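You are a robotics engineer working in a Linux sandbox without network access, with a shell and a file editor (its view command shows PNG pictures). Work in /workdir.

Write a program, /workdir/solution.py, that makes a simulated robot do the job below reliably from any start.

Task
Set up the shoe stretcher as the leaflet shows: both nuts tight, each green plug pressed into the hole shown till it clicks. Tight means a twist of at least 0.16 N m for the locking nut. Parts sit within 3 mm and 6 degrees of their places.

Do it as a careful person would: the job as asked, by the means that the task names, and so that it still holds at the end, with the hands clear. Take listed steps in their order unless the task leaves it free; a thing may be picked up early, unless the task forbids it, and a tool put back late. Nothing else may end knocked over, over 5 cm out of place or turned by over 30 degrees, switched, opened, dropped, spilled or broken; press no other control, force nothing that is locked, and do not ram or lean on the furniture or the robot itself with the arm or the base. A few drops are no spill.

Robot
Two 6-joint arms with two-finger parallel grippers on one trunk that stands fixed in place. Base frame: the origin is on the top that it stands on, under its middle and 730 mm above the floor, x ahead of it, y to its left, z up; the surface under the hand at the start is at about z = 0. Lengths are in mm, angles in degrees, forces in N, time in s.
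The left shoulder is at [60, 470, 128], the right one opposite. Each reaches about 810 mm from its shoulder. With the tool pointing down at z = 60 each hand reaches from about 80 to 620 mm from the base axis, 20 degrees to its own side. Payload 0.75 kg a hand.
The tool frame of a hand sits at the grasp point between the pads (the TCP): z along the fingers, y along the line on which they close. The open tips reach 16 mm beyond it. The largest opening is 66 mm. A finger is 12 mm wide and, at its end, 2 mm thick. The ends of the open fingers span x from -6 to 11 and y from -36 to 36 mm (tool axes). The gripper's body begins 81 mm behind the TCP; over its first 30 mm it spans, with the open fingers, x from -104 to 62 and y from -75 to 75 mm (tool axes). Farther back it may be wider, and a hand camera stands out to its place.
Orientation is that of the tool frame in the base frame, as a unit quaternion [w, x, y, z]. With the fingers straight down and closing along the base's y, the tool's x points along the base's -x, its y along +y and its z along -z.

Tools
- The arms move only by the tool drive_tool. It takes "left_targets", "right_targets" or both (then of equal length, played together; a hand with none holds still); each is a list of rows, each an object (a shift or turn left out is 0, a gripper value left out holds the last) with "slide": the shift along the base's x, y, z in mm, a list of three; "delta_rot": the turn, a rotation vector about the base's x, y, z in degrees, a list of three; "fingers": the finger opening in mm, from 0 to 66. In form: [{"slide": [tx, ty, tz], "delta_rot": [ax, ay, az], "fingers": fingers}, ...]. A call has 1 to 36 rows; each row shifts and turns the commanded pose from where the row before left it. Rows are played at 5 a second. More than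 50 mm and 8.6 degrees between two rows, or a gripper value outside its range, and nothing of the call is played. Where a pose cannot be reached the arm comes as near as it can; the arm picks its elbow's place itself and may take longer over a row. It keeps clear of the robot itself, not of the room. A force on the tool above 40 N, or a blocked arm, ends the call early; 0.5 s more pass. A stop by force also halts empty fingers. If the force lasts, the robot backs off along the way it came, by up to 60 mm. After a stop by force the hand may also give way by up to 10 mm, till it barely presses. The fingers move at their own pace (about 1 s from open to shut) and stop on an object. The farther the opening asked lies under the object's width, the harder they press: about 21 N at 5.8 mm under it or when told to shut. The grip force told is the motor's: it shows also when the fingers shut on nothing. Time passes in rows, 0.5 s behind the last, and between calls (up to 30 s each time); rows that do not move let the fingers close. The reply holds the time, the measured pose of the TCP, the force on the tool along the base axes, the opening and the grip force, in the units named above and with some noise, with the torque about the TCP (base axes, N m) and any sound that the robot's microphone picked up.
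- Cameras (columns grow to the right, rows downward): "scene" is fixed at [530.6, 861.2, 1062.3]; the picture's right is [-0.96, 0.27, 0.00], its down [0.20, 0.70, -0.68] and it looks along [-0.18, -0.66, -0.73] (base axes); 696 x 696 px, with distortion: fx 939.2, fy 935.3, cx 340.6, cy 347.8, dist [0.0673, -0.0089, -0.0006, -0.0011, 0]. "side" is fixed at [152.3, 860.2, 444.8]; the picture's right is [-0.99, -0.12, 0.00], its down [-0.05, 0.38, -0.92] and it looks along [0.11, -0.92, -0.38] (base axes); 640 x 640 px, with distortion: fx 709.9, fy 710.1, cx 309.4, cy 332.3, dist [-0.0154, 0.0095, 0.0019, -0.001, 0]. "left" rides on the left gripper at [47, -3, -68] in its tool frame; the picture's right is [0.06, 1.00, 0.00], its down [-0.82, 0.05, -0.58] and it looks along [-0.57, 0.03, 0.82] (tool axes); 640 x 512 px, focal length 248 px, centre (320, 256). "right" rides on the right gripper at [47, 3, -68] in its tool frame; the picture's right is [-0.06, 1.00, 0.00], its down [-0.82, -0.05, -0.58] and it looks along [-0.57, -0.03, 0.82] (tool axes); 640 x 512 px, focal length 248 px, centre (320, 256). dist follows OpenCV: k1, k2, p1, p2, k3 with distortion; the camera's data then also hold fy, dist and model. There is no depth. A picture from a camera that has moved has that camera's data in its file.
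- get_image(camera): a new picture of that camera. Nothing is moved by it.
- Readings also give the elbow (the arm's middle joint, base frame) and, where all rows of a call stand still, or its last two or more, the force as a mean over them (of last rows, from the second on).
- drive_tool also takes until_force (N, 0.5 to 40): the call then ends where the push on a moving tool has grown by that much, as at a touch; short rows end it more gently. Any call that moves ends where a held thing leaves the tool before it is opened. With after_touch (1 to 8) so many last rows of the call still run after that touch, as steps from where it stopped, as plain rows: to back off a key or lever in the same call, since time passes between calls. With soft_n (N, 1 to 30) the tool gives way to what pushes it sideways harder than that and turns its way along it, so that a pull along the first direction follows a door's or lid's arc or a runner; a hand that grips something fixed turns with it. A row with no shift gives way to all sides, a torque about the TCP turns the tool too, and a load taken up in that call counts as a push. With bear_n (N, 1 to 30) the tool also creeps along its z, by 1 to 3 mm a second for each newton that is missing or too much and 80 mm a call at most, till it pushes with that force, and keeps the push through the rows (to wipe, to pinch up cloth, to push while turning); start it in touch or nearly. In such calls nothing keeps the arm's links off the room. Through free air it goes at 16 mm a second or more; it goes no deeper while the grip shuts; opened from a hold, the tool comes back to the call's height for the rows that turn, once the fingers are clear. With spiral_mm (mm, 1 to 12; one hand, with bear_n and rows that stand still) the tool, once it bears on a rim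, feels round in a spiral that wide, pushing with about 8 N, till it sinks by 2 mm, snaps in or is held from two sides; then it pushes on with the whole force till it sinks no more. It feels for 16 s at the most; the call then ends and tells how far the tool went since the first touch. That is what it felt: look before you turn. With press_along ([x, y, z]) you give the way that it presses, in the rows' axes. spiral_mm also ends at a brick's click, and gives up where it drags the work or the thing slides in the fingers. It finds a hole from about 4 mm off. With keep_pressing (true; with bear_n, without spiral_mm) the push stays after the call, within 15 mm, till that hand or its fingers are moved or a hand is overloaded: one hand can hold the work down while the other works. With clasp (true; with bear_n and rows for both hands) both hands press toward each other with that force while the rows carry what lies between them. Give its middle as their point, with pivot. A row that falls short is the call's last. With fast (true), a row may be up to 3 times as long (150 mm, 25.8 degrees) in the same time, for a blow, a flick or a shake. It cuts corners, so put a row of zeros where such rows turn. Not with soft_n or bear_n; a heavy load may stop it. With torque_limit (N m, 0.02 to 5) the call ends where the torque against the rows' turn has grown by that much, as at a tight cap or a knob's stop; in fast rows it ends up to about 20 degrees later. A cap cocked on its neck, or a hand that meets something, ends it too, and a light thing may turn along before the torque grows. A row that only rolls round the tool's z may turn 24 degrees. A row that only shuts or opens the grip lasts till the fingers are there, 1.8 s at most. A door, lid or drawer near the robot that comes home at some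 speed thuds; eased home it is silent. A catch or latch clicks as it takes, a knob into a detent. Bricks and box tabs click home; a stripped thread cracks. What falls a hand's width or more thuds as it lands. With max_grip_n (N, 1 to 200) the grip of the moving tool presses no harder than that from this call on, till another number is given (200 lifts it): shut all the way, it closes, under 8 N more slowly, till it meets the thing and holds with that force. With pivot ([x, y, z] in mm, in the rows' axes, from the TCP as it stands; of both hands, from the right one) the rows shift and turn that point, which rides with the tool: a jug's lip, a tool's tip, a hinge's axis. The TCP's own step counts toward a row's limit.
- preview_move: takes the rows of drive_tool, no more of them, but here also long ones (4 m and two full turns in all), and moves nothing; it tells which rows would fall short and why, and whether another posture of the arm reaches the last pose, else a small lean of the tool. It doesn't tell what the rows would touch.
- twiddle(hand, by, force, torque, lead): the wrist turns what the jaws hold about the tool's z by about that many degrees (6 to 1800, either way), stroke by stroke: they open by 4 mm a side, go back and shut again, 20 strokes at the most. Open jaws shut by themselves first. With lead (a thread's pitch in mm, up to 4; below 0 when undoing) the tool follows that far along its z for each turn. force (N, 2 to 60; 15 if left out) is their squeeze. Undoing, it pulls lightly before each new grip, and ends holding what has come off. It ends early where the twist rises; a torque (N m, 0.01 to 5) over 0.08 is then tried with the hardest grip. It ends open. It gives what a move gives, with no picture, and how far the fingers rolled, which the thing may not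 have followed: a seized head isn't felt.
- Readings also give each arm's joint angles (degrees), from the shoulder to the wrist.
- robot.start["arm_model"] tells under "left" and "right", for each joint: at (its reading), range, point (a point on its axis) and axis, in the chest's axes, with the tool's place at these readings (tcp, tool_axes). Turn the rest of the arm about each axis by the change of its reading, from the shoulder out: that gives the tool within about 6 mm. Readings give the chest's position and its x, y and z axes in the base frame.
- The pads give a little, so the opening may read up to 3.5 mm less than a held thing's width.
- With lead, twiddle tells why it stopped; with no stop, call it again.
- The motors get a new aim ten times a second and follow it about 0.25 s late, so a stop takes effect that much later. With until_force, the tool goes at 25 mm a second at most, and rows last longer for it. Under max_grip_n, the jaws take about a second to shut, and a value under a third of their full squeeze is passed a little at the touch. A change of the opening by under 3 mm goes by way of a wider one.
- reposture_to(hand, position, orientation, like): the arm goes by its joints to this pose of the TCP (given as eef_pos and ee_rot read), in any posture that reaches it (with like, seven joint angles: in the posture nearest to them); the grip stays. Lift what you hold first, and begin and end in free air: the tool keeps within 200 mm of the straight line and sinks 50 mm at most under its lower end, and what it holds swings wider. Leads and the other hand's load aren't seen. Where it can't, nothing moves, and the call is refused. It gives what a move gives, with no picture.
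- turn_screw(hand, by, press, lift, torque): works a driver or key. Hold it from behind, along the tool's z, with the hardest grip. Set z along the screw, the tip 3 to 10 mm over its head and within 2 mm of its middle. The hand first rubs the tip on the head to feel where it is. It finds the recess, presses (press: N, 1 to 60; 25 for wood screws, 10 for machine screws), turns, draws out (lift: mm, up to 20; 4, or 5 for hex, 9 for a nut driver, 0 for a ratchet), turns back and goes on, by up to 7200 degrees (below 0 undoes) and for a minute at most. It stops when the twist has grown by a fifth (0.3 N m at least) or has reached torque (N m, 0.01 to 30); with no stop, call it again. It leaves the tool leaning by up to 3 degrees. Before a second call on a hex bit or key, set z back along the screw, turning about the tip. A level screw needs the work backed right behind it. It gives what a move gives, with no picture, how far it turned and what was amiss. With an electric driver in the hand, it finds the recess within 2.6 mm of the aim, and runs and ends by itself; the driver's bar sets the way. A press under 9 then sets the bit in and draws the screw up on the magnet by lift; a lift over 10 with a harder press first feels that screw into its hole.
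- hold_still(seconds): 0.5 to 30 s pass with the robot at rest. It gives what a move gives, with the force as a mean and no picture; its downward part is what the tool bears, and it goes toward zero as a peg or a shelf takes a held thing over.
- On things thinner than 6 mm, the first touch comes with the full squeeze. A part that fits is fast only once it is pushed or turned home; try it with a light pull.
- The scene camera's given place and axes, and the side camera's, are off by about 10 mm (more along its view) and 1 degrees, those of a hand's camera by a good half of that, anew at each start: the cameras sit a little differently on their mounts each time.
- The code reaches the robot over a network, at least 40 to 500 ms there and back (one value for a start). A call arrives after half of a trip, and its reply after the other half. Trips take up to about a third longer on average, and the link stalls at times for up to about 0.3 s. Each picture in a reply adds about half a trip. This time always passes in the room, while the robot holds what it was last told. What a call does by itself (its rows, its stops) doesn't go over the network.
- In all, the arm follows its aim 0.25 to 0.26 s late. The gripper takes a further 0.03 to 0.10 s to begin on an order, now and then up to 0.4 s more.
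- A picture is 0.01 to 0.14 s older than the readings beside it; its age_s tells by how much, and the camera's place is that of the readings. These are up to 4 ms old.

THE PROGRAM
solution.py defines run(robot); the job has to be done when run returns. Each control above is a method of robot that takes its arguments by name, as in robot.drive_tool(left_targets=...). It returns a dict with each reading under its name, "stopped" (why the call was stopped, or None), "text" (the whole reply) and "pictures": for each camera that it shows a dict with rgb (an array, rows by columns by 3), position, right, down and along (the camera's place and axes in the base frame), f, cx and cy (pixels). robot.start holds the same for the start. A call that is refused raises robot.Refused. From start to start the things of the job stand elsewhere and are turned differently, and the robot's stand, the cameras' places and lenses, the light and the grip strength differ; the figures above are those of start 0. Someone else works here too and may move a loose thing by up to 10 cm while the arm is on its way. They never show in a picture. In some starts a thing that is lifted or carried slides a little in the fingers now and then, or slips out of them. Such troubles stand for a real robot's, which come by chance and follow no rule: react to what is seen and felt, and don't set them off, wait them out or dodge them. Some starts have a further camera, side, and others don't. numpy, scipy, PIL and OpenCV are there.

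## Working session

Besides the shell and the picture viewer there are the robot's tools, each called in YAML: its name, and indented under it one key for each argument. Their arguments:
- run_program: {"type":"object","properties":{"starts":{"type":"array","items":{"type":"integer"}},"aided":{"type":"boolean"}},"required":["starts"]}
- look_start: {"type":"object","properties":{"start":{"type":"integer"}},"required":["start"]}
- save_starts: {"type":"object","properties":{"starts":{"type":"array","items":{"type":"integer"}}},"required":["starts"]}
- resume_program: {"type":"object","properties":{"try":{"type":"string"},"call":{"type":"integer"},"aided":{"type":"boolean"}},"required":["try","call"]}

Start 0 reads:
time_s: 0.0
left_eef_pos: [341.2, 90.1, 255.9]
left_ee_rot: [-0.005, 0.002, 1.0, 0.007]
left_force: [0.3, -0.3, -0.2]
left_ft_torque: [0.01, 0.03, -0.03]
left_opening: 66.0
left_grasp_force: 0.1
left_joint angles: [53.5, 27.0, 0.0, 46.1, 0.0, 108.0, 53.2]
left_elbow: [172.7, 318.1, 364.6]
right_eef_pos: [313.7, -161.5, 229.9]
right_ee_rot: [-0.004, -0.002, 1.0, -0.006]
right_force: [-0.4, -0.3, 0.6]
right_ft_torque: [0.02, 0.05, -0.03]
right_opening: 65.9
right_grasp_force: 0.0
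right_joint angles: [50.6, 8.4, 0.0, 79.0, 0.0, 93.5, 50.4]
right_elbow: [127.8, -391.2, 415.6]
chest position: [-0.1, 0.2, 128.0]
chest axes: [[1.0, 0.0, 0.0], [0.0, 1.0, 0.0], [0.0, 0.0, 1.0]]
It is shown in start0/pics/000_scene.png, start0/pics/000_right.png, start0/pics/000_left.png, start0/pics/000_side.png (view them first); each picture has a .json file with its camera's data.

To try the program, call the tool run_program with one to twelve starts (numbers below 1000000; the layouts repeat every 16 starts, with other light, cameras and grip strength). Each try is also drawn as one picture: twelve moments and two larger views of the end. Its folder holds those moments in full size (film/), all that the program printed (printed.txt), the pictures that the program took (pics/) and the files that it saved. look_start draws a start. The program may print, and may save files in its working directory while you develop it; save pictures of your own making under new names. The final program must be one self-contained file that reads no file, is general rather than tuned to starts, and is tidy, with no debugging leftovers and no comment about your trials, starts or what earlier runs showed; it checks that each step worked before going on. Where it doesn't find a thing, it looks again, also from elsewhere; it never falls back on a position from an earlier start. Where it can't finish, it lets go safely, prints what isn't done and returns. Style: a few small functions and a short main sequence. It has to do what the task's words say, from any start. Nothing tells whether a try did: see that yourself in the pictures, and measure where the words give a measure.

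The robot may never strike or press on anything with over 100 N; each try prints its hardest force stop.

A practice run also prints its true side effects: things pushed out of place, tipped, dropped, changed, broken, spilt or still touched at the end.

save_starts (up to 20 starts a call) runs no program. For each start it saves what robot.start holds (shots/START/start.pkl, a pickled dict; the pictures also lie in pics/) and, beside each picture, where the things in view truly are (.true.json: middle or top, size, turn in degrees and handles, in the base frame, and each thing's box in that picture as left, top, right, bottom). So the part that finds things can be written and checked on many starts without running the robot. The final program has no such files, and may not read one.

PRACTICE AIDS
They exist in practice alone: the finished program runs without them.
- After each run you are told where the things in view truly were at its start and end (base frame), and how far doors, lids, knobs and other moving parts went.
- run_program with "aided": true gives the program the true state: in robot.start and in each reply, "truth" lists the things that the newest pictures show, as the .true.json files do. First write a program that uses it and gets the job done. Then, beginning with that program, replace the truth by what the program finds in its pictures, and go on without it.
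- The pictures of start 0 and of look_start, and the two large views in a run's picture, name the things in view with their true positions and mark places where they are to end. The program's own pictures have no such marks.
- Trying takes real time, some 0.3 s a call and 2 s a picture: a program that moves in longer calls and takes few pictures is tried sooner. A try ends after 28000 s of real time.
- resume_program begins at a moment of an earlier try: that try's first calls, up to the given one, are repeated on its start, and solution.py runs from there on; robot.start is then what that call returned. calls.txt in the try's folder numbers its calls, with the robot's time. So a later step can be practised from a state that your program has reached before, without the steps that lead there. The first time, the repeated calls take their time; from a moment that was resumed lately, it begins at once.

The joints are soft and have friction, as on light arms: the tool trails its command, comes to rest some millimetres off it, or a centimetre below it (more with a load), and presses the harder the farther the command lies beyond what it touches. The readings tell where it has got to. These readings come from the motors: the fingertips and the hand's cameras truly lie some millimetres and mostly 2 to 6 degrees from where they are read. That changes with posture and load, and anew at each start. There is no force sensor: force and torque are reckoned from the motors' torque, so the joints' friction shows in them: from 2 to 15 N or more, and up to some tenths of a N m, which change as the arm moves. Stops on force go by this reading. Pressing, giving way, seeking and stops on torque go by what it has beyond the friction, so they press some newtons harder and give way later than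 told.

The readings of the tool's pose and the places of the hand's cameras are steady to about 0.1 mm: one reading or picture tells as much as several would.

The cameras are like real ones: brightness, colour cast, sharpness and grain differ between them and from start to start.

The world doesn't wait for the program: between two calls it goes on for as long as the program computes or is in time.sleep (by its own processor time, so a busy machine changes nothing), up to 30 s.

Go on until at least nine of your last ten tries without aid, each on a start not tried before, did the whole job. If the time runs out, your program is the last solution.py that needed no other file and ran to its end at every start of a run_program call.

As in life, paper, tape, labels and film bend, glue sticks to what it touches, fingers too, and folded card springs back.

```bash
cd /workdir; ls -laR . | head -50; for f in start0/pics/*.json; do echo $f; cat $f; echo; done; nproc; free -g; python3 -V; pip list 2>/dev/null
```

```text
.:
total 16
drwxr-xr-x  4 agent agent 4096 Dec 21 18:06 .
drwxr-xr-x 22 root  root  4096 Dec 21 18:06 ..
drwxr-xr-x  2 agent agent 4096 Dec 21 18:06 pics
drwxr-xr-x  3 agent agent 4096 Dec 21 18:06 start0

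./pics:
total 8
drwxr-xr-x 2 agent agent 4096 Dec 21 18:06 .
drwxr-xr-x 4 agent agent 4096 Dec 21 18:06 ..

./start0:
total 12
drwxr-xr-x 3 agent agent 4096 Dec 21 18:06 .
drwxr-xr-x 4 agent agent 4096 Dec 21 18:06 ..
drwxr-xr-x 2 agent agent 4096 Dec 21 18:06 pics

./start0/pics:
total 1980
drwxr-xr-x 2 agent agent   4096 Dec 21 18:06 .
drwxr-xr-x 3 agent agent   4096 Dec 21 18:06 ..
-rw-r--r-- 1 agent agent    193 Jan  1  1970 000_left.json
-rw-r--r-- 1 agent agent 418727 Jan  1  1970 000_left.png
-rw-r--r-- 1 agent agent    198 Jan  1  1970 000_right.json
-rw-r--r-- 1 agent agent 406993 Jan  1  1970 000_right.png
-rw-r--r-- 1 agent agent    275 Jan  1  1970 000_scene.json
-rw-r--r-- 1 agent agent 649715 Jan  1  1970 000_scene.png
-rw-r--r-- 1 agent agent    273 Jan  1  1970 000_side.json
-rw-r--r-- 1 agent agent 516154 Jan  1  1970 000_side.png
start0/pics/000_left.json
{"position": [295.0, 86.1, 324.4], "right": [-0.0577, 0.9982, 0.0145], "down": [0.822, 0.0393, 0.5681], "along": [0.5664, 0.0447, -0.8228], "f": 247.7, "cx": 320.0, "cy": 256.0, "age_s": 0.107}
start0/pics/000_right.json
{"position": [266.9, -157.6, 298.6], "right": [0.0545, 0.9984, -0.0135], "down": [0.8215, -0.0372, 0.5689], "along": [0.5676, -0.0422, -0.8222], "f": 247.7, "cx": 320.0, "cy": 256.0, "age_s": 0.106}
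start0/pics/000_scene.json
{"position": [530.6, 861.2, 1062.3], "right": [-0.963, 0.2696, 0.0], "down": [0.1973, 0.7046, -0.6816], "along": [-0.1838, -0.6564, -0.7317], "f": 939.2, "cx": 340.6, "cy": 347.8, "fy": 935.3, "dist": [0.0673, -0.0089, -0.0006, -0.0011, 0], "model": "radial", "age_s": 0.124}
start0/pics/000_side.json
{"position": [152.3, 860.2, 444.8], "right": [-0.9928, -0.1196, 0.0], "down": [-0.0459, 0.381, -0.9235], "along": [0.1105, -0.9168, -0.3837], "f": 709.9, "cx": 309.4, "cy": 332.3, "fy": 710.1, "dist": [-0.0154, 0.0095, 0.0019, -0.001, 0], "model": "radial", "age_s": 0.132}
2
               total        used        free      shared  buff/cache   available
Mem:               3           0           3           0           0           3
Swap:              0           0           0
Python 3.13.15
```

View /workdir/start0/pics/000_scene.png

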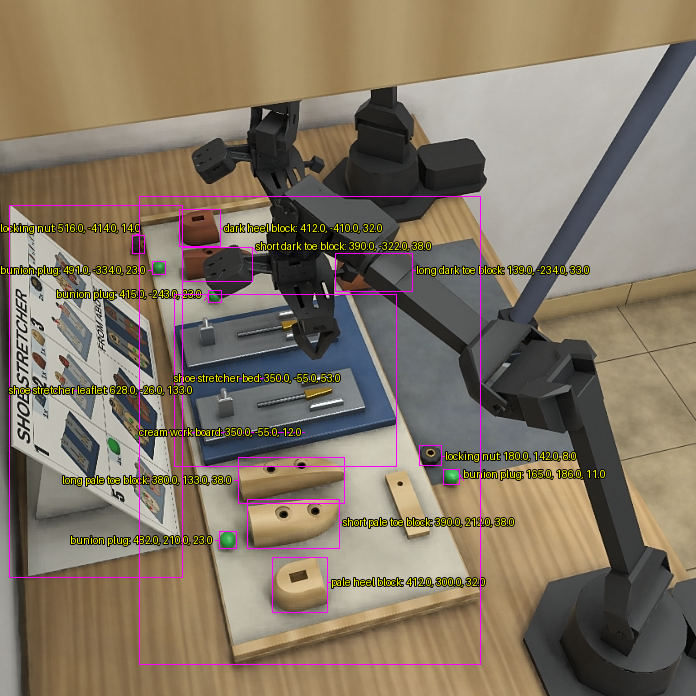

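View /workdir/start0/pics/000_right.png

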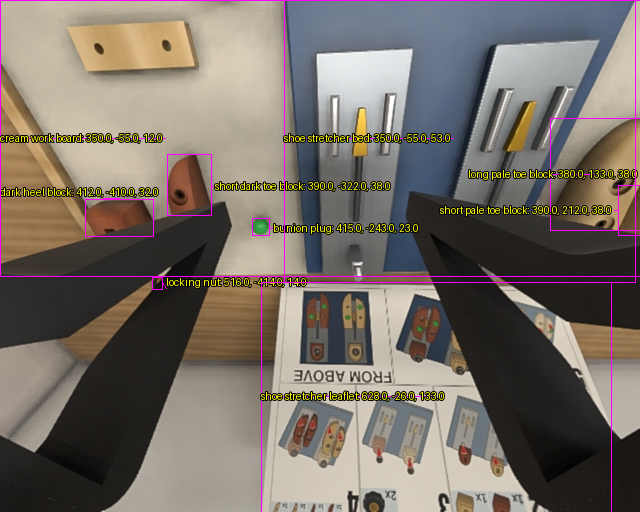

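View /workdir/start0/pics/000_left.png

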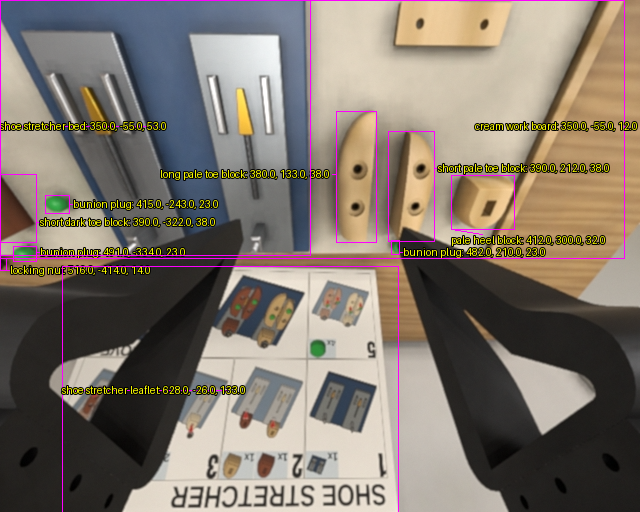

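View /workdir/start0/pics/000_side.png

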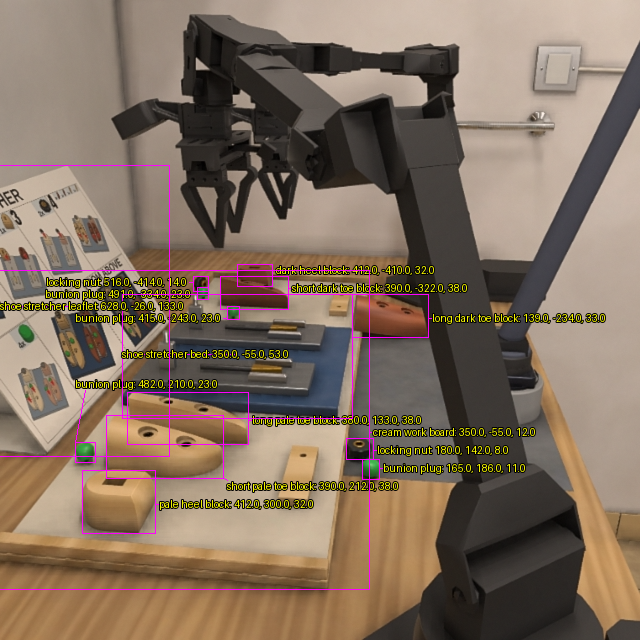

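save_starts:
  starts: [0,1,2,3,4,5,6,7,8,9,10,11,12,13,14,15]

```text
shots/0: start.pkl, pics/000_scene.true.json, pics/000_right.true.json, pics/000_left.true.json, pics/000_side.true.json
shots/1: start.pkl, pics/000_scene.true.json, pics/000_right.true.json, pics/000_left.true.json, pics/000_side.true.json
shots/2: start.pkl, pics/000_scene.true.json, pics/000_right.true.json, pics/000_left.true.json, pics/000_side.true.json
shots/3: start.pkl, pics/000_scene.true.json, pics/000_right.true.json, pics/000_left.true.json, pics/000_side.true.json
shots/4: start.pkl, pics/000_scene.true.json, pics/000_right.true.json, pics/000_left.true.json, pics/000_side.true.json
shots/5: start.pkl, pics/000_scene.true.json, pics/000_right.true.json, pics/000_left.true.json, pics/000_side.true.json
shots/6: start.pkl, pics/000_scene.true.json, pics/000_right.true.json, pics/000_left.true.json, pics/000_side.true.json
shots/7: start.pkl, pics/000_scene.true.json, pics/000_right.true.json, pics/000_left.true.json, pics/000_side.true.json
shots/8: start.pkl, pics/000_scene.true.json, pics/000_right.true.json, pics/000_left.true.json, pics/000_side.true.json
shots/9: start.pkl, pics/000_scene.true.json, pics/000_right.true.json, pics/000_left.true.json, pics/000_side.true.json
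shots/10: start.pkl, pics/000_scene.true.json, pics/000_right.true.json, pics/000_left.true.json, pics/000_side.true.json
shots/11: start.pkl, pics/000_scene.true.json, pics/000_right.true.json, pics/000_left.true.json, pics/000_side.true.json
shots/12: start.pkl, pics/000_scene.true.json, pics/000_right.true.json, pics/000_left.true.json, pics/000_side.true.json
shots/13: start.pkl, pics/000_scene.true.json, pics/000_right.true.json, pics/000_left.true.json, pics/000_side.true.json
shots/14: start.pkl, pics/000_scene.true.json, pics/000_right.true.json, pics/000_left.true.json, pics/000_side.true.json
shots/15: start.pkl, pics/000_scene.true.json, pics/000_right.true.json, pics/000_left.true.json, pics/000_side.true.json
```

```bash
cd /workdir; ls -R shots/0; cat shots/0/pics/000_scene.true.json; echo; python3 -c "
import pickle
d=pickle.load(open('shots/0/start.pkl','rb'))
for k,v in d.items():
    if k=='pictures':
        for c,p in v.items(): print(c,{a:(b.shape if a=='rgb' else b) for a,b in p.items()})
    else: print(k,':',v)
"; python3 -c "
import numpy, scipy, cv2, PIL; print(numpy.__version__, scipy.__version__, cv2.__version__, PIL.__version__)
try:
    import matplotlib; print('mpl')
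except Exception as e: print(e)
"; which gcc g++ cc
```

```text
shots/0:
pics
start.pkl

shots/0/pics:
000_left.json
000_left.png
000_left.true.json
000_right.json
000_right.png
000_right.true.json
000_scene.json
000_scene.png
000_scene.true.json
000_side.json
000_side.png
000_side.true.json
{"time_s": 0.0, "things": [{"name": "long pale toe block", "centre": [380.0, 133.0, 38.0], "size": [37.0, 140.0, 52.0], "yaw": -90.0, "tilt": 0, "foot_top_z": [12.0, 64.0], "box": [238, 457, 344, 503]}, {"name": "short pale toe block", "centre": [390.0, 212.0, 38.0], "size": [37.0, 120.0, 52.0], "yaw": -90.0, "tilt": 0, "foot_top_z": [12.0, 64.0], "box": [247, 499, 339, 548]}, {"name": "pale heel block", "centre": [412.0, 300.0, 32.0], "size": [52.0, 64.0, 40.0], "yaw": -90.0, "tilt": 0, "foot_top_z": [12.0, 52.0], "box": [272, 557, 327, 612]}, {"name": "long dark toe block", "centre": [139.0, -234.0, 33.0], "size": [37.0, 140.0, 52.0], "yaw": -82.0, "tilt": 6, "foot_top_z": [0.0, 66.0], "box": [335, 253, 412, 291]}, {"name": "short dark toe block", "centre": [390.0, -322.0, 38.0], "size": [37.0, 120.0, 52.0], "yaw": -90.0, "tilt": 0, "foot_top_z": [12.0, 64.0], "box": [182, 247, 252, 281]}, {"name": "dark heel block", "centre": [412.0, -410.0, 32.0], "size": [52.0, 64.0, 40.0], "yaw": -90.0, "tilt": 0, "foot_top_z": [12.0, 52.0], "box": [179, 209, 220, 246]}, {"name": "bunion plug", "centre": [482.0, 210.0, 23.0], "size": [20.0, 20.0, 22.0], "yaw": 95.0, "tilt": 0, "foot_top_z": [12.0, 34.0], "box": [219, 531, 236, 548]}, {"name": "bunion plug", "centre": [165.0, 186.0, 11.0], "size": [20.0, 20.0, 22.0], "yaw": 116.0, "tilt": 0, "foot_top_z": [0.0, 22.0], "box": [443, 469, 459, 484]}, {"name": "locking nut", "centre": [180.0, 142.0, 8.0], "size": [30.0, 30.0, 16.0], "yaw": -101.0,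 "tilt": 0, "foot_top_z": [0.0, 16.0], "box": [419, 445, 441, 465]}, {"name": "bunion plug", "centre": [491.0, -334.0, 23.0], "size": [20.0, 20.0, 22.0], "yaw": 74.0, "tilt": 0, "foot_top_z": [12.0, 34.0], "box": [152, 261, 165, 274]}, {"name": "bunion plug", "centre": [415.0, -243.0, 23.0], "size": [20.0, 20.0, 22.0], "yaw": 70.0, "tilt": 0, "foot_top_z": [12.0, 34.0], "box": [208, 290, 221, 302]}, {"name": "locking nut", "centre": [516.0, -414.0, 14.0], "size": [30.0, 30.0, 16.0], "yaw": 66.0, "tilt": 90, "foot_top_z": [-6.0, 33.0], "box": [132, 235, 144, 253]}, {"name": "shoe stretcher bed", "centre": [350.0, -55.0, 53.0], "size": [270.0, 280.0, 82.0], "yaw": -90.0, "tilt": 0, "foot_top_z": [12.0, 94.0], "box": [174, 294, 396, 466]}, {"name": "cream work board", "centre": [350.0, -55.0, 12.0], "size": [840.0, 310.0, 24.0], "yaw": -90.0, "tilt": 0, "foot_top_z": [0.0, 24.0], "box": [139, 196, 480, 664]}, {"name": "shoe stretcher leaflet", "centre": [628.0, -26.0, 133.0], "size": [420.0, 193.0, 265.0], "yaw": -92.0, "tilt": 0, "foot_top_z": [0.0, 265.0], "box": [9, 205, 182, 577]}]}
stopped : None
text : time_s: 0.0
left_eef_pos: [341.2, 90.1, 255.9]
left_ee_rot: [-0.005, 0.002, 1.0, 0.007]
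left_force: [0.3, -0.3, -0.2]
left_ft_torque: [0.01, 0.03, -0.03]
left_opening: 66.0
left_grasp_force: 0.1
left_joint angles: [53.5, 27.0, 0.0, 46.1, 0.0, 108.0, 53.2]
left_elbow: [172.7, 318.1, 364.6]
right_eef_pos: [313.7, -161.5, 229.9]
right_ee_rot: [-0.004, -0.002, 1.0, -0.006]
right_force: [-0.4, -0.3, 0.6]
right_ft_torque: [0.02, 0.05, -0.03]
right_opening: 65.9
right_grasp_force: 0.0
right_joint angles: [50.6, 8.4, 0.0, 79.0, 0.0, 93.5, 50.4]
right_elbow: [127.8, -391.2, 415.6]
chest position: [-0.1, 0.2, 128.0]
chest axes: [[1.0, 0.0, 0.0], [0.0, 1.0, 0.0], [0.0, 0.0, 1.0]]
time_s : 0.0
left_eef_pos : [341.2, 90.1, 255.9]
left_ee_rot : [-0.005, 0.002, 1.0, 0.007]
left_force : [0.3, -0.3, -0.2]
left_ft_torque : [0.01, 0.03, -0.03]
left_opening : 66.0
left_grasp_force : 0.1
left_joint angles : [53.5, 27.0, 0.0, 46.1, 0.0, 108.0, 53.2]
left_elbow : [172.7, 318.1, 364.6]
right_eef_pos : [313.7, -161.5, 229.9]
right_ee_rot : [-0.004, -0.002, 1.0, -0.006]
right_force : [-0.4, -0.3, 0.6]
right_ft_torque : [0.02, 0.05, -0.03]
right_opening : 65.9
right_grasp_force : 0.0
right_joint angles : [50.6, 8.4, 0.0, 79.0, 0.0, 93.5, 50.4]
right_elbow : [127.8, -391.2, 415.6]
chest position : [-0.1, 0.2, 128.0]
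chest axes : [[1.0, 0.0, 0.0], [0.0, 1.0, 0.0], [0.0, 0.0, 1.0]]
scene {'position': array([ 530.6,  861.2, 1062.3]), 'right': array([-0.963 ,  0.2696,  0.    ]), 'down': array([ 0.1973,  0.7046, -0.6816]), 'along': array([-0.1838, -0.6564, -0.7317]), 'f': 939.2, 'cx': 340.6, 'cy': 347.8, 'fy': 935.3, 'dist': array([ 0.0673, -0.0089, -0.0006, -0.0011,  0.    ]), 'model': 'radial', 'age_s': 0.124, 'rgb': (696, 696, 3)}
right {'position': array([ 266.9, -157.6,  298.6]), 'right': array([ 0.0545,  0.9984, -0.0135]), 'down': array([ 0.8215, -0.0372,  0.5689]), 'along': array([ 0.5676, -0.0422, -0.8222]), 'f': 247.7, 'cx': 320.0, 'cy': 256.0, 'age_s': 0.106, 'rgb': (512, 640, 3)}
left {'position': array([295. ,  86.1, 324.4]), 'right': array([-0.0577,  0.9982,  0.0145]), 'down': array([0.822 , 0.0393, 0.5681]), 'along': array([ 0.5664,  0.0447, -0.8228]), 'f': 247.7, 'cx': 320.0, 'cy': 256.0, 'age_s': 0.107, 'rgb': (512, 640, 3)}
side {'position': array([152.3, 860.2, 444.8]), 'right': array([-0.9928, -0.1196,  0.    ]), 'down': array([-0.0459,  0.381 , -0.9235]), 'along': array([ 0.1105, -0.9168, -0.3837]), 'f': 709.9, 'cx': 309.4, 'cy': 332.3, 'fy': 710.1, 'dist': array([-0.0154,  0.0095,  0.0019, -0.001 ,  0.    ]), 'model': 'radial', 'age_s': 0.132, 'rgb': (640, 640, 3)}
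arm_model : {'left': {'at': [53.5, 26.98, 0.0, 46.11, -0.02, 107.95, 53.21], 'range': [[-175.0, 175.0], [-104.0, 70.0], [0.0, 0.0], [2.0, 178.0], [-175.0, 175.0], [-105.0, 126.0], [-175.0, 175.0]], 'point': [[60.0, 470.0, -48.0], [60.0, 470.0, 0.0], [60.0, 470.0, 0.0], [172.5, 317.9, 240.4], [286.3, 164.1, 298.5], [343.2, 87.2, 327.6], [342.1, 88.7, 222.9]], 'axis': [[0.0, 0.0, -1.0], [0.8039, 0.5948, 0.0], [0.0, 0.0, 0.0], [0.8039, 0.5948, 0.0], [-0.569, 0.7691, -0.2909], [0.8038, 0.5949, 0.0004], [0.0105, -0.0149, 0.9998]], 'slides': [False, False, False, False, False, False, False], 'tcp': [341.2, 90.1, 127.9], 'tool_axes': [[-0.9999, 0.0041, 0.0098], [0.0043, 0.9999, 0.0148], [-0.0097, 0.0149, -0.9998]]}, 'right': {'at': [50.59, 8.4, 0.0, 79.02, -0.05, 93.46, 50.36], 'range': [[-175.0, 175.0], [-104.0, 70.0], [0.0, 0.0], [2.0, 178.0], [-175.0, 175.0], [-105.0, 126.0], [-175.0, 175.0]], 'point': [[60.0, -470.0, -48.0], [60.0, -470.0, 0.0], [60.0, -470.0, 0.0], [125.2, -390.6, 288.1], [252.0, -236.3, 297.1], [315.5, -159.1, 301.6], [314.5, -160.4, 196.9]], 'axis': [[0.0, 0.0, 1.0], [-0.7727, 0.6348, 0.0], [0.0, 0.0, 0.0], [-0.7727, 0.6348, 0.0], [0.6342, 0.7719, 0.045], [-0.7726, 0.6349, -0.0008], [-0.0091, -0.0123, -0.9999]], 'slides': [False, False, False, False, False, False, False], 'tcp': [313.7, -161.5, 101.9], 'tool_axes': [[-1.0, -0.0032, 0.0083], [-0.0033, 0.9999, -0.0123], [-0.0083, -0.0123, -0.9999]]}}
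2.3.5 1.16.1 4.12.0 12.3.0
No module named 'matplotlib'which: no gcc in (/usr/local/sbin:/usr/local/bin:/usr/sbin:/usr/bin:/sbin:/bin)
which: no g++ in (/usr/local/sbin:/usr/local/bin:/usr/sbin:/usr/bin:/sbin:/bin)
which: no cc in (/usr/local/sbin:/usr/local/bin:/usr/sbin:/usr/bin:/sbin:/bin)
```

```bash
cd /workdir; mkdir -p tmp; cat > mont.py <<'E'
import sys,cv2,numpy as np
def mont(files,out,cols=4,w=500,labels=None):
    ims=[]
    for i,f in enumerate(files):
        im=cv2.imread(f) if isinstance(f,str) else f
        h=int(im.shape[0]*w/im.shape[1])
        im=cv2.resize(im,(w,h),interpolation=cv2.INTER_AREA if w<im.shape[1] else cv2.INTER_CUBIC)
        t=labels[i] if labels else (f[-28:] if isinstance(f,str) else str(i))
        cv2.putText(im,t,(4,14),0,0.45,(0,255,255),1)
        ims.append(im)
    H=max(i.shape[0] for i in ims)
    ims=[cv2.copyMakeBorder(i,0,H-i.shape[0],0,0,0) for i in ims]
    while len(ims)%cols: ims.append(np.zeros_like(ims[0]))
    cv2.imwrite(out,np.vstack([np.hstack(ims[r:r+cols]) for r in range(0,len(ims),cols)]))
if __name__=='__main__':
    mont(sys.argv[4:],sys.argv[1],int(sys.argv[2]),int(sys.argv[3]))
E
python3 mont.py tmp/a.png 3 620 shots/{0,1,2,3,4,5}/pics/000_scene.png
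python3 - <<'E'
import json,glob
for s in range(16):
    seen={}
    for f in glob.glob(f'/workdir/shots/{s}/pics/*.true.json'):
        for t in json.load(open(f))['things']:
            seen[(t['name'],tuple(t['centre']))]=t
    print('---',s)
    for k in sorted(seen):
        t=seen[k]; print('  ',t['name'],[int(x) for x in t['centre']],[int(x) for x in t['size']] if 'block' in t['name'] or 'be' in t['name'] else '',t['yaw'],t['tilt'])
E
```

```text
--- 0
   bunion plug [165, 186, 11]  116.0 0
   bunion plug [415, -243, 23]  70.0 0
   bunion plug [482, 210, 23]  95.0 0
   bunion plug [491, -334, 23]  74.0 0
   cream work board [350, -55, 12]  -90.0 0
   dark heel block [412, -410, 32] [52, 64, 40] -90.0 0
   locking nut [180, 142, 8]  -101.0 0
   locking nut [516, -414, 14]  66.0 90
   long dark toe block [139, -234, 33] [37, 140, 52] -82.0 6
   long pale toe block [380, 133, 38] [37, 140, 52] -90.0 0
   pale heel block [412, 300, 32] [52, 64, 40] -90.0 0
   shoe stretcher bed [350, -55, 53] [270, 280, 82] -90.0 0
   shoe stretcher leaflet [628, -26, 133]  -92.0 0
   short dark toe block [390, -322, 38] [37, 120, 52] -90.0 0
   short pale toe block [390, 212, 38] [37, 120, 52] -90.0 0
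--- 1
   bunion plug [130, -284, 10]  -90.0 90
   bunion plug [272, -235, 23]  -123.0 0
   bunion plug [496, 262, 23]  -49.0 0
   bunion plug [524, 147, 12]  -30.0 139
   cream work board [350, -55, 12]  -90.0 0
   dark heel block [412, -410, 32] [52, 64, 40] -90.0 0
   locking nut [259, 131, 20]  84.0 0
   locking nut [279, -445, 20]  -78.0 0
   long dark toe block [380, -243, 38] [37, 140, 52] -90.0 0
   long pale toe block [380, 133, 38] [37, 140, 52] -90.0 0
   pale heel block [412, 300, 32] [52, 64, 40] -90.0 0
   shoe stretcher bed [350, -55, 53] [270, 280, 82] -90.0 0
   shoe stretcher leaflet [630, -55, 133]  -90.0 0
   short dark toe block [406, -321, 38] [37, 120, 52] 88.0 0
   short pale toe block [390, 212, 38] [37, 120, 52] -90.0 0
--- 2
   bunion plug [148, 259, 11]  152.0 0
   bunion plug [154, 77, 11]  34.0 0
   bunion plug [238, -347, 23]  122.0 0
   bunion plug [293, -350, 23]  70.0 0
   cream work board [350, -5, 12]  -90.0 0
   dark heel block [412, -360, 32] [52, 64, 40] -90.0 0
   locking nut [142, -192, 8]  -130.0 0
   locking nut [208, 224, 20]  4.0 0
   long dark toe block [380, -193, 38] [37, 140, 52] -90.0 0
   long pale toe block [380, 183, 38] [37, 140, 52] -90.0 0
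   pale heel block [412, 350, 32] [52, 64, 40] -90.0 0
   shoe stretcher bed [350, -5, 53] [270, 280, 82] -90.0 0
   shoe stretcher leaflet [620, 90, 133]  -90.0 0
   short dark toe block [390, -272, 38] [37, 120, 52] -90.0 0
   short pale toe block [390, 262, 38] [37, 120, 52] -90.0 0
--- 3
   bunion plug [257, 155, 23]  -118.0 0
   bunion plug [376, -316, 23]  -167.0 0
   bunion plug [459, -542, 10]  11.0 90
   bunion plug [503, 290, 23]  88.0 0
   cream work board [351, -54, 12]  -90.0 0
   dark heel block [414, -406, 32] [52, 64, 40] -90.0 0
   locking nut [297, -382, 20]  -147.0 0
   locking nut [311, 301, 20]  -90.0 0
   long dark toe block [424, -247, 38] [37, 140, 52] -114.0 0
   long pale toe block [381, 134, 38] [37, 140, 52] -90.0 0
   pale heel block [413, 301, 32] [52, 64, 40] -90.0 0
   shoe stretcher bed [351, -54, 53] [270, 280, 82] -90.0 0
   shoe stretcher leaflet [619, -44, 133]  -90.0 0
   short dark toe block [160, -310, 26] [37, 120, 52] 176.0 0
   short pale toe block [153, 128, 33] [37, 120, 52] -88.0 7
--- 4
   bunion plug [144, 15, 11]  -150.0 0
   bunion plug [204, 145, 23]  -4.0 0
   bunion plug [280, -318, 23]  3.0 0
   bunion plug [329, -383, 23]  -169.0 0
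   cream work board [350, -105, 12]  -90.0 0
   dark heel block [412, -460, 32] [52, 64, 40] -90.0 0
   locking nut [248, 88, 20]  142.0 0
   locking nut [271, -452, 20]  28.0 0
   long dark toe block [445, -282, 38] [37, 140, 52] -86.0 0
   long pale toe block [380, 83, 38] [37, 140, 52] -90.0 0
   pale heel block [412, 250, 32] [52, 64, 40] -90.0 0
   shoe stretcher bed [350, -105, 53] [270, 280, 82] -90.0 0
   shoe stretcher leaflet [636, -75, 133]  -90.0 0
   short dark toe block [141, -245, 26] [37, 120, 52] -154.0 0
   short pale toe block [390, 162, 38] [37, 120, 52] -90.0 0
--- 5
   bunion plug [152, -214, 11]  166.0 0
   bunion plug [156, 190, 11]  -156.0 0
   bunion plug [429, -528, 11]  -52.0 180
   bunion plug [474, 348, 27]  129.0 2
   cream work board [350, -55, 12]  -90.0 0
   dark heel block [412, -410, 32] [52, 64, 40] -90.0 0
   locking nut [184, -335, 12]  -142.0 47
   locking nut [226, 136, 20]  -28.0 0
   long dark toe block [380, -243, 38] [37, 140, 52] -90.0 0
   long pale toe block [380, 133, 38] [37, 140, 52] -90.0 0
   pale heel block [412, 300, 32] [52, 64, 40] -90.0 0
   shoe stretcher bed [350, -55, 53] [270, 280, 82] -90.0 0
   shoe stretcher leaflet [634, -46, 133]  -92.0 0
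   short dark toe block [390, -322, 38] [37, 120, 52] -90.0 0
   short pale toe block [390, 212, 38] [37, 120, 52] -90.0 0
--- 6
   bunion plug [164, 239, 11]  101.0 0
   bunion plug [178, 32, 11]  83.0 0
   bunion plug [240, -246, 26]  170.0 0
   bunion plug [446, -442, 11]  -114.0 0
   cream work board [350, -5, 12]  -90.0 0
   dark heel block [412, -360, 32] [52, 64, 40] -90.0 0
   locking nut [163, 191, 8]  140.0 0
   locking nut [488, -382, 20]  -71.0 0
   long dark toe block [380, -193, 38] [37, 140, 52] -90.0 0
   long pale toe block [380, 183, 38] [37, 140, 52] -90.0 0
   pale heel block [412, 350, 32] [52, 64, 40] -90.0 0
   shoe stretcher bed [350, -5, 53] [270, 280, 82] -90.0 0
   shoe stretcher leaflet [633, -2, 133]  -91.0 0
   short dark toe block [455, -277, 38] [37, 120, 52] 97.0 0
   short pale toe block [390, 262, 38] [37, 120, 52] -90.0 0
--- 7
   bunion plug [152, -230, 11]  -59.0 0
   bunion plug [152, 143, 11]  -172.0 0
   bunion plug [157, 91, 11]  8.0 0
   bunion plug [159, -146, 11]  52.0 0
   cream work board [350, -55, 12]  -90.0 0
   dark heel block [412, -410, 32] [52, 64, 40] -90.0 0
   locking nut [149, -345, 8]  155.0 0
   locking nut [183, 187, 10]  100.0 23
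   long dark toe block [380, -243, 38] [37, 140, 52] -90.0 0
   long pale toe block [380, 133, 38] [37, 140, 52] -90.0 0
   pale heel block [412, 300, 32] [52, 64, 40] -90.0 0
   shoe stretcher bed [350, -55, 53] [270, 280, 82] -90.0 0
   shoe stretcher leaflet [630, -55, 133]  -90.0 0
   short dark toe block [390, -322, 38] [37, 120, 52] -90.0 0
   short pale toe block [490, 209, 38] [37, 120, 52] -112.0 0
--- 8
   bunion plug [155, -47, 11]  82.0 0
   bunion plug [161, -172, 11]  -145.0 0
   bunion plug [293, -501, 11]  -76.0 0
   bunion plug [494, 318, 23]  136.0 0
   cream work board [350, -55, 12]  -90.0 0
   dark heel block [412, -410, 32] [52, 64, 40] -90.0 0
   locking nut [234, -246, 20]  -52.0 0
   locking nut [481, 245, 20]  -44.0 0
   long dark toe block [380, -243, 38] [37, 140, 52] -90.0 0
   long pale toe block [380, 133, 38] [37, 140, 52] -90.0 0
   pale heel block [412, 300, 32] [52, 64, 40] -90.0 0
   shoe stretcher bed [350, -55, 53] [270, 280, 82] -90.0 0
   shoe stretcher leaflet [638, -28, 133]  -91.0 0
   short dark toe block [390, -322, 38] [37, 120, 52] -90.0 0
   short pale toe block [146, 40, 26] [37, 120, 52] -9.0 0
--- 9
   bunion plug [164, 231, 11]  177.0 0
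   bunion plug [174, -52, 11]  172.0 0
   bunion plug [295, -505, 10]  28.0 90
   bunion plug [471, 367, 23]  142.0 0
   cream work board [350, -5, 12]  -90.0 0
   dark heel block [412, -360, 32] [52, 64, 40] -90.0 0
   locking nut [258, -382, 20]  17.0 0
   locking nut [310, 350, 20]  -90.0 0
   long dark toe block [380, -193, 38] [37, 140, 52] -90.0 0
   long pale toe block [399, 194, 38] [37, 140, 52] 94.0 0
   pale heel block [412, 350, 32] [52, 64, 40] -90.0 0
   shoe stretcher bed [350, -5, 53] [270, 280, 82] -90.0 0
   shoe stretcher leaflet [617, -25, 133]  -90.0 0
   short dark toe block [390, -272, 38] [37, 120, 52] -90.0 0
   short pale toe block [390, 262, 38] [37, 120, 52] -90.0 0
--- 10
   bunion plug [153, 189, 11]  -23.0 0
   bunion plug [163, -39, 11]  92.0 0
   bunion plug [169, -75, 11]  -158.0 0
   bunion plug [279, -418, 23]  -115.0 0
   cream work board [350, -55, 12]  -90.0 0
   dark heel block [412, -410, 32] [52, 64, 40] -90.0 0
   locking nut [310, 300, 20]  -90.0 0
   locking nut [489, -269, 20]  56.0 0
   long dark toe block [244, -235, 38] [37, 140, 52] 83.0 0
   long pale toe block [380, 133, 38] [37, 140, 52] -90.0 0
   pale heel block [412, 300, 32] [52, 64, 40] -90.0 0
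   shoe stretcher bed [350, -55, 53] [270, 280, 82] -90.0 0
   shoe stretcher leaflet [630, -55, 133]  -90.0 0
   short dark toe block [390, -322, 38] [37, 120, 52] -90.0 0
   short pale toe block [390, 212, 38] [37, 120, 52] -90.0 0
--- 11
   bunion plug [129, -289, 9]  -128.0 46
   bunion plug [148, 116, 11]  -89.0 0
   bunion plug [243, -423, 23]  20.0 0
   bunion plug [258, 149, 23]  119.0 0
   cream work board [350, -55, 12]  -90.0 0
   dark heel block [412, -410, 32] [52, 64, 40] -90.0 0
   locking nut [155, 47, 8]  -3.0 0
   locking nut [333, -376, 20]  92.0 0
   long dark toe block [380, -243, 38] [37, 140, 52] -90.0 0
   long pale toe block [380, 133, 38] [37, 140, 52] -90.0 0
   pale heel block [412, 300, 32] [52, 64, 40] -90.0 0
   shoe stretcher bed [350, -55, 53] [270, 280, 82] -90.0 0
   shoe stretcher leaflet [638, -47, 133]  -91.0 0
   short dark toe block [390, -322, 38] [37, 120, 52] -90.0 0
   short pale toe block [154, -75, 26] [37, 120, 52] -16.0 0
--- 12
   bunion plug [164, 176, 11]  95.0 0
   bunion plug [245, -392, 23]  56.0 0
   bunion plug [245, 113, 23]  14.0 0
   bunion plug [427, -494, 11]  -121.0 0
   cream work board [350, -55, 12]  -90.0 0
   dark heel block [412, -410, 32] [52, 64, 40] -90.0 0
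   locking nut [177, 129, 14]  87.0 90
   locking nut [341, -443, 20]  -118.0 0
   long dark toe block [380, -243, 38] [37, 140, 52] -90.0 0
   long pale toe block [380, 133, 38] [37, 140, 52] -90.0 0
   pale heel block [412, 300, 32] [52, 64, 40] -90.0 0
   shoe stretcher bed [350, -55, 53] [270, 280, 82] -90.0 0
   shoe stretcher leaflet [625, -49, 133]  -90.0 0
   short dark toe block [501, -346, 38] [37, 120, 52] 9.0 0
   short pale toe block [390, 212, 38] [37, 120, 52] -90.0 0
--- 13
   bunion plug [157, -183, 11]  23.0 0
   bunion plug [157, 145, 11]  -14.0 0
   bunion plug [206, 57, 23]  13.0 0
   bunion plug [287, -538, 11]  -40.0 0
   cream work board [350, -105, 12]  -90.0 0
   dark heel block [412, -460, 32] [52, 64, 40] -90.0 0
   locking nut [207, -475, 20]  149.0 0
   locking nut [310, 250, 20]  -90.0 0
   long dark toe block [413, -290, 38] [37, 140, 52] -96.0 0
   long pale toe block [380, 83, 38] [37, 140, 52] -90.0 0
   pale heel block [412, 250, 32] [52, 64, 40] -90.0 0
   shoe stretcher bed [350, -105, 53] [270, 280, 82] -90.0 0
   short dark toe block [390, -372, 38] [37, 120, 52] -90.0 0
   short pale toe block [390, 162, 38] [37, 120, 52] -90.0 0
--- 14
   bunion plug [152, -106, 11]  -122.0 0
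   bunion plug [230, -412, 23]  35.0 0
   bunion plug [278, -418, 23]  1.0 180
   bunion plug [496, 225, 23]  149.0 0
   cream work board [350, -55, 12]  -90.0 0
   dark heel block [412, -410, 32] [52, 64, 40] -90.0 0
   locking nut [154, 107, 8]  132.0 0
   locking nut [260, -253, 20]  114.0 0
   long dark toe block [380, -243, 38] [37, 140, 52] -90.0 0
   long pale toe block [136, -4, 26] [37, 140, 52] -144.0 0
   pale heel block [412, 300, 32] [52, 64, 40] -90.0 0
   shoe stretcher bed [350, -55, 53] [270, 280, 82] -90.0 0
   shoe stretcher leaflet [633, -85, 133]  -90.0 0
   short dark toe block [390, -322, 38] [37, 120, 52] -90.0 0
   short pale toe block [390, 212, 38] [37, 120, 52] -90.0 0
--- 15
   bunion plug [181, 225, 11]  21.0 0
   bunion plug [184, -27, 11]  100.0 0
   bunion plug [272, -234, 23]  0.0 0
   bunion plug [451, 456, 11]  -121.0 180
   cream work board [350, -5, 12]  -90.0 0
   dark heel block [412, -360, 32] [52, 64, 40] -90.0 0
   locking nut [245, 165, 20]  -103.0 0
   locking nut [454, -446, 8]  66.0 0
   long dark toe block [380, -193, 38] [37, 140, 52] -90.0 0
   long pale toe block [380, 183, 38] [37, 140, 52] -90.0 0
   pale heel block [412, 350, 32] [52, 64, 40] -90.0 0
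   shoe stretcher bed [350, -5, 53] [270, 280, 82] -90.0 0
   shoe stretcher leaflet [633, -13, 133]  -91.0 0
   short dark toe block [175, -336, 33] [37, 120, 52] -157.0 19
   short pale toe block [390, 262, 38] [37, 120, 52] -90.0 0
```

View /workdir/tmp/a.png

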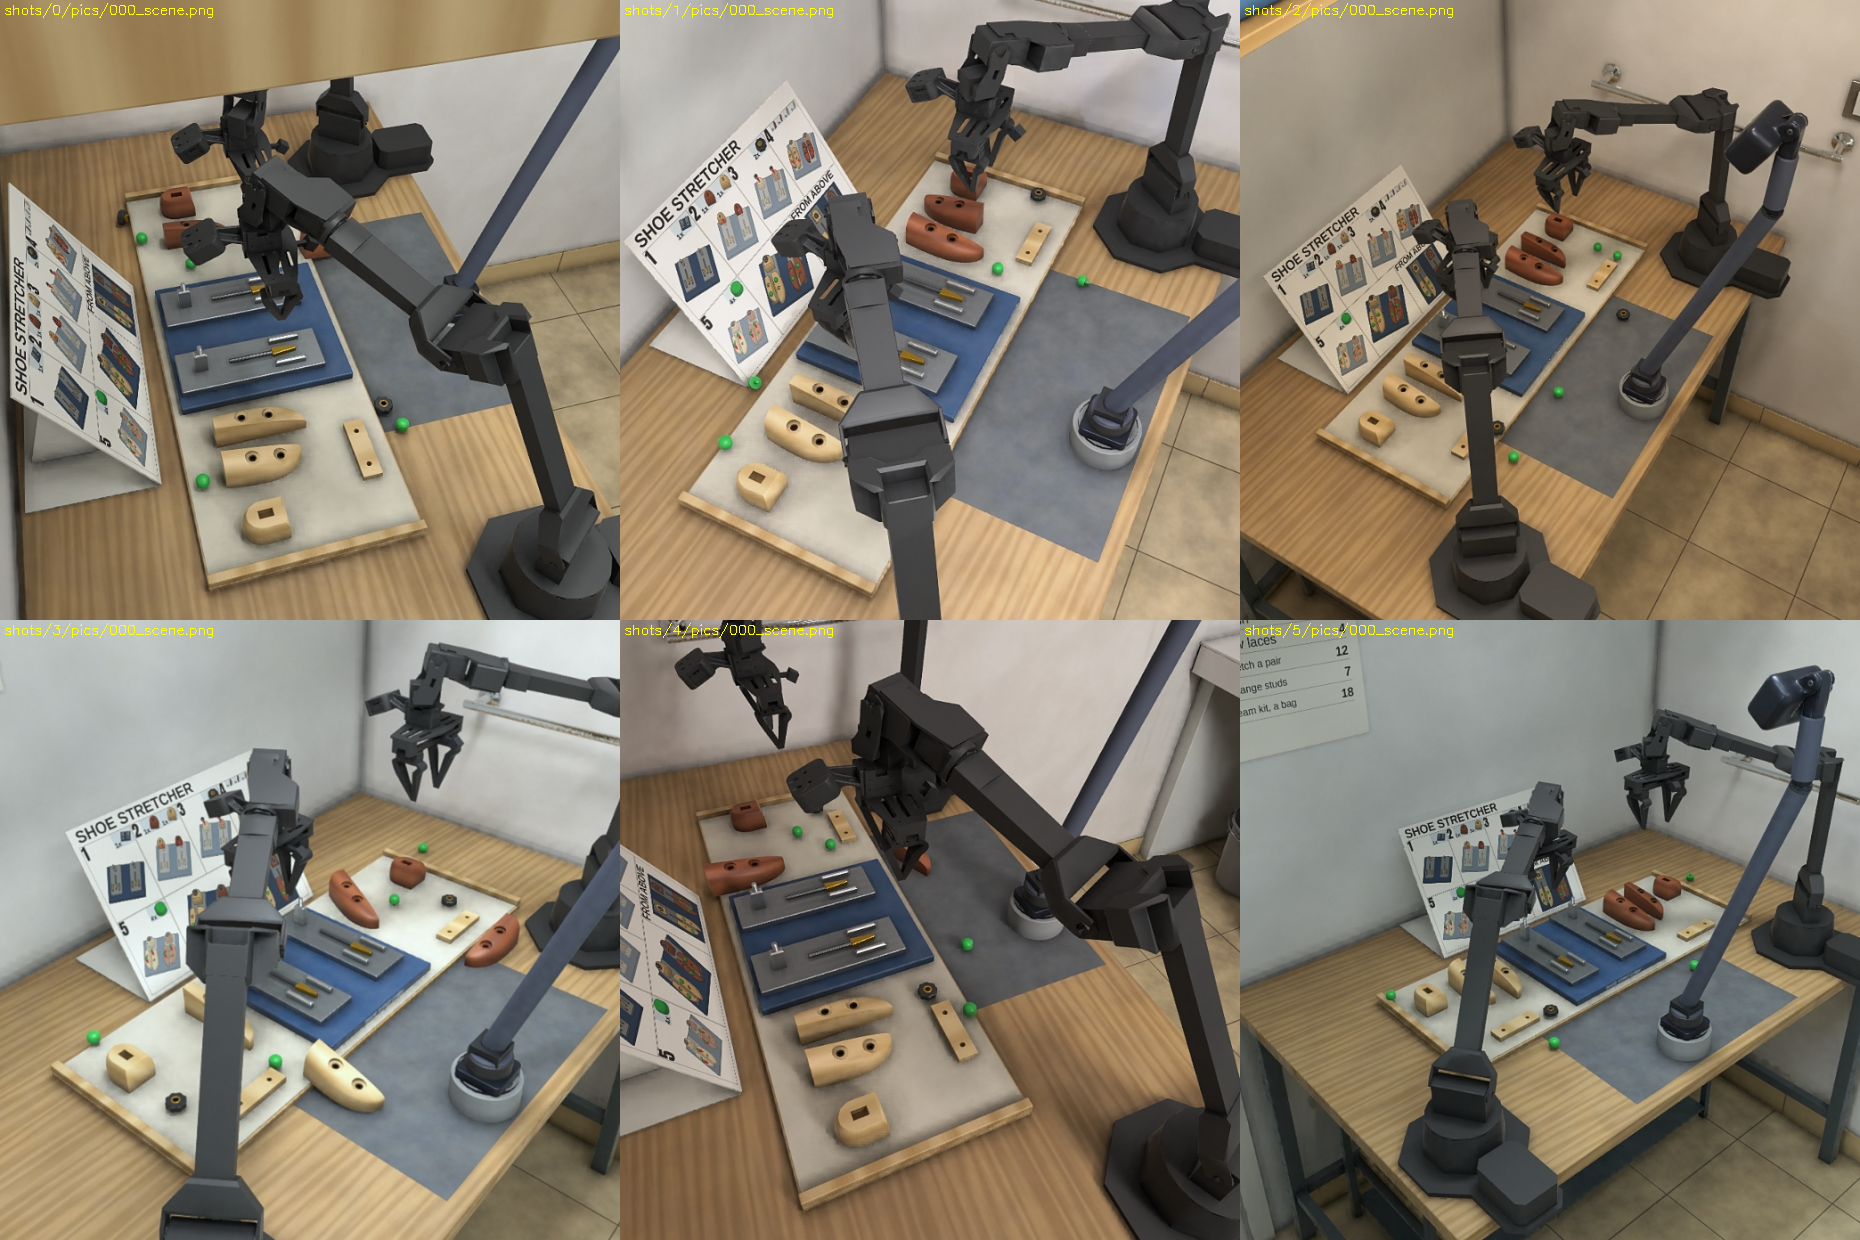

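look_start:
  start: 1

```text
time_s: 0.0
left_eef_pos: [333.9, 112.6, 229.1]
left_ee_rot: [-0.005, 0.003, 1.0, 0.007]
left_force: [0.3, 0.6, 0.8]
left_ft_torque: [-0.05, 0.01, -0.02]
left_opening: 66.1
left_grasp_force: 0.1
left_joint angles: [52.6, 19.5, 0.0, 63.3, 0.0, 98.2, 52.2]
left_elbow: [154.7, 346.4, 391.2]
right_eef_pos: [300.1, -186.8, 281.4]
right_ee_rot: [-0.004, -0.001, 1.0, -0.006]
right_force: [-1.4, -1.2, 0.4]
right_ft_torque: [-0.05, 0.02, -0.01]
right_opening: 66.1
right_grasp_force: 0.1
right_joint angles: [49.8, 3.9, 0.0, 75.0, -0.1, 102.0, 49.6]
right_elbow: [111.1, -407.3, 424.0]
chest position: [0.0, -0.0, 128.2]
chest axes: [[1.0, 0.0, 0.0], [0.0, 1.0, 0.0], [0.0, 0.0, 1.0]]
pictures: runs/002_start1/pics/000_scene.png, runs/002_start1/pics/000_right.png, runs/002_start1/pics/000_left.png, runs/002_start1/pics/000_side.png
```

```bash
cd /workdir; python3 mont.py tmp/a.png 3 620 shots/{6,7,8,9,10,11}/pics/000_scene.png; python3 mont.py tmp/b.png 3 620 shots/{12,13,14,15}/pics/000_scene.png shots/{1,3}/pics/000_side.png
```

```text
(no output)
```

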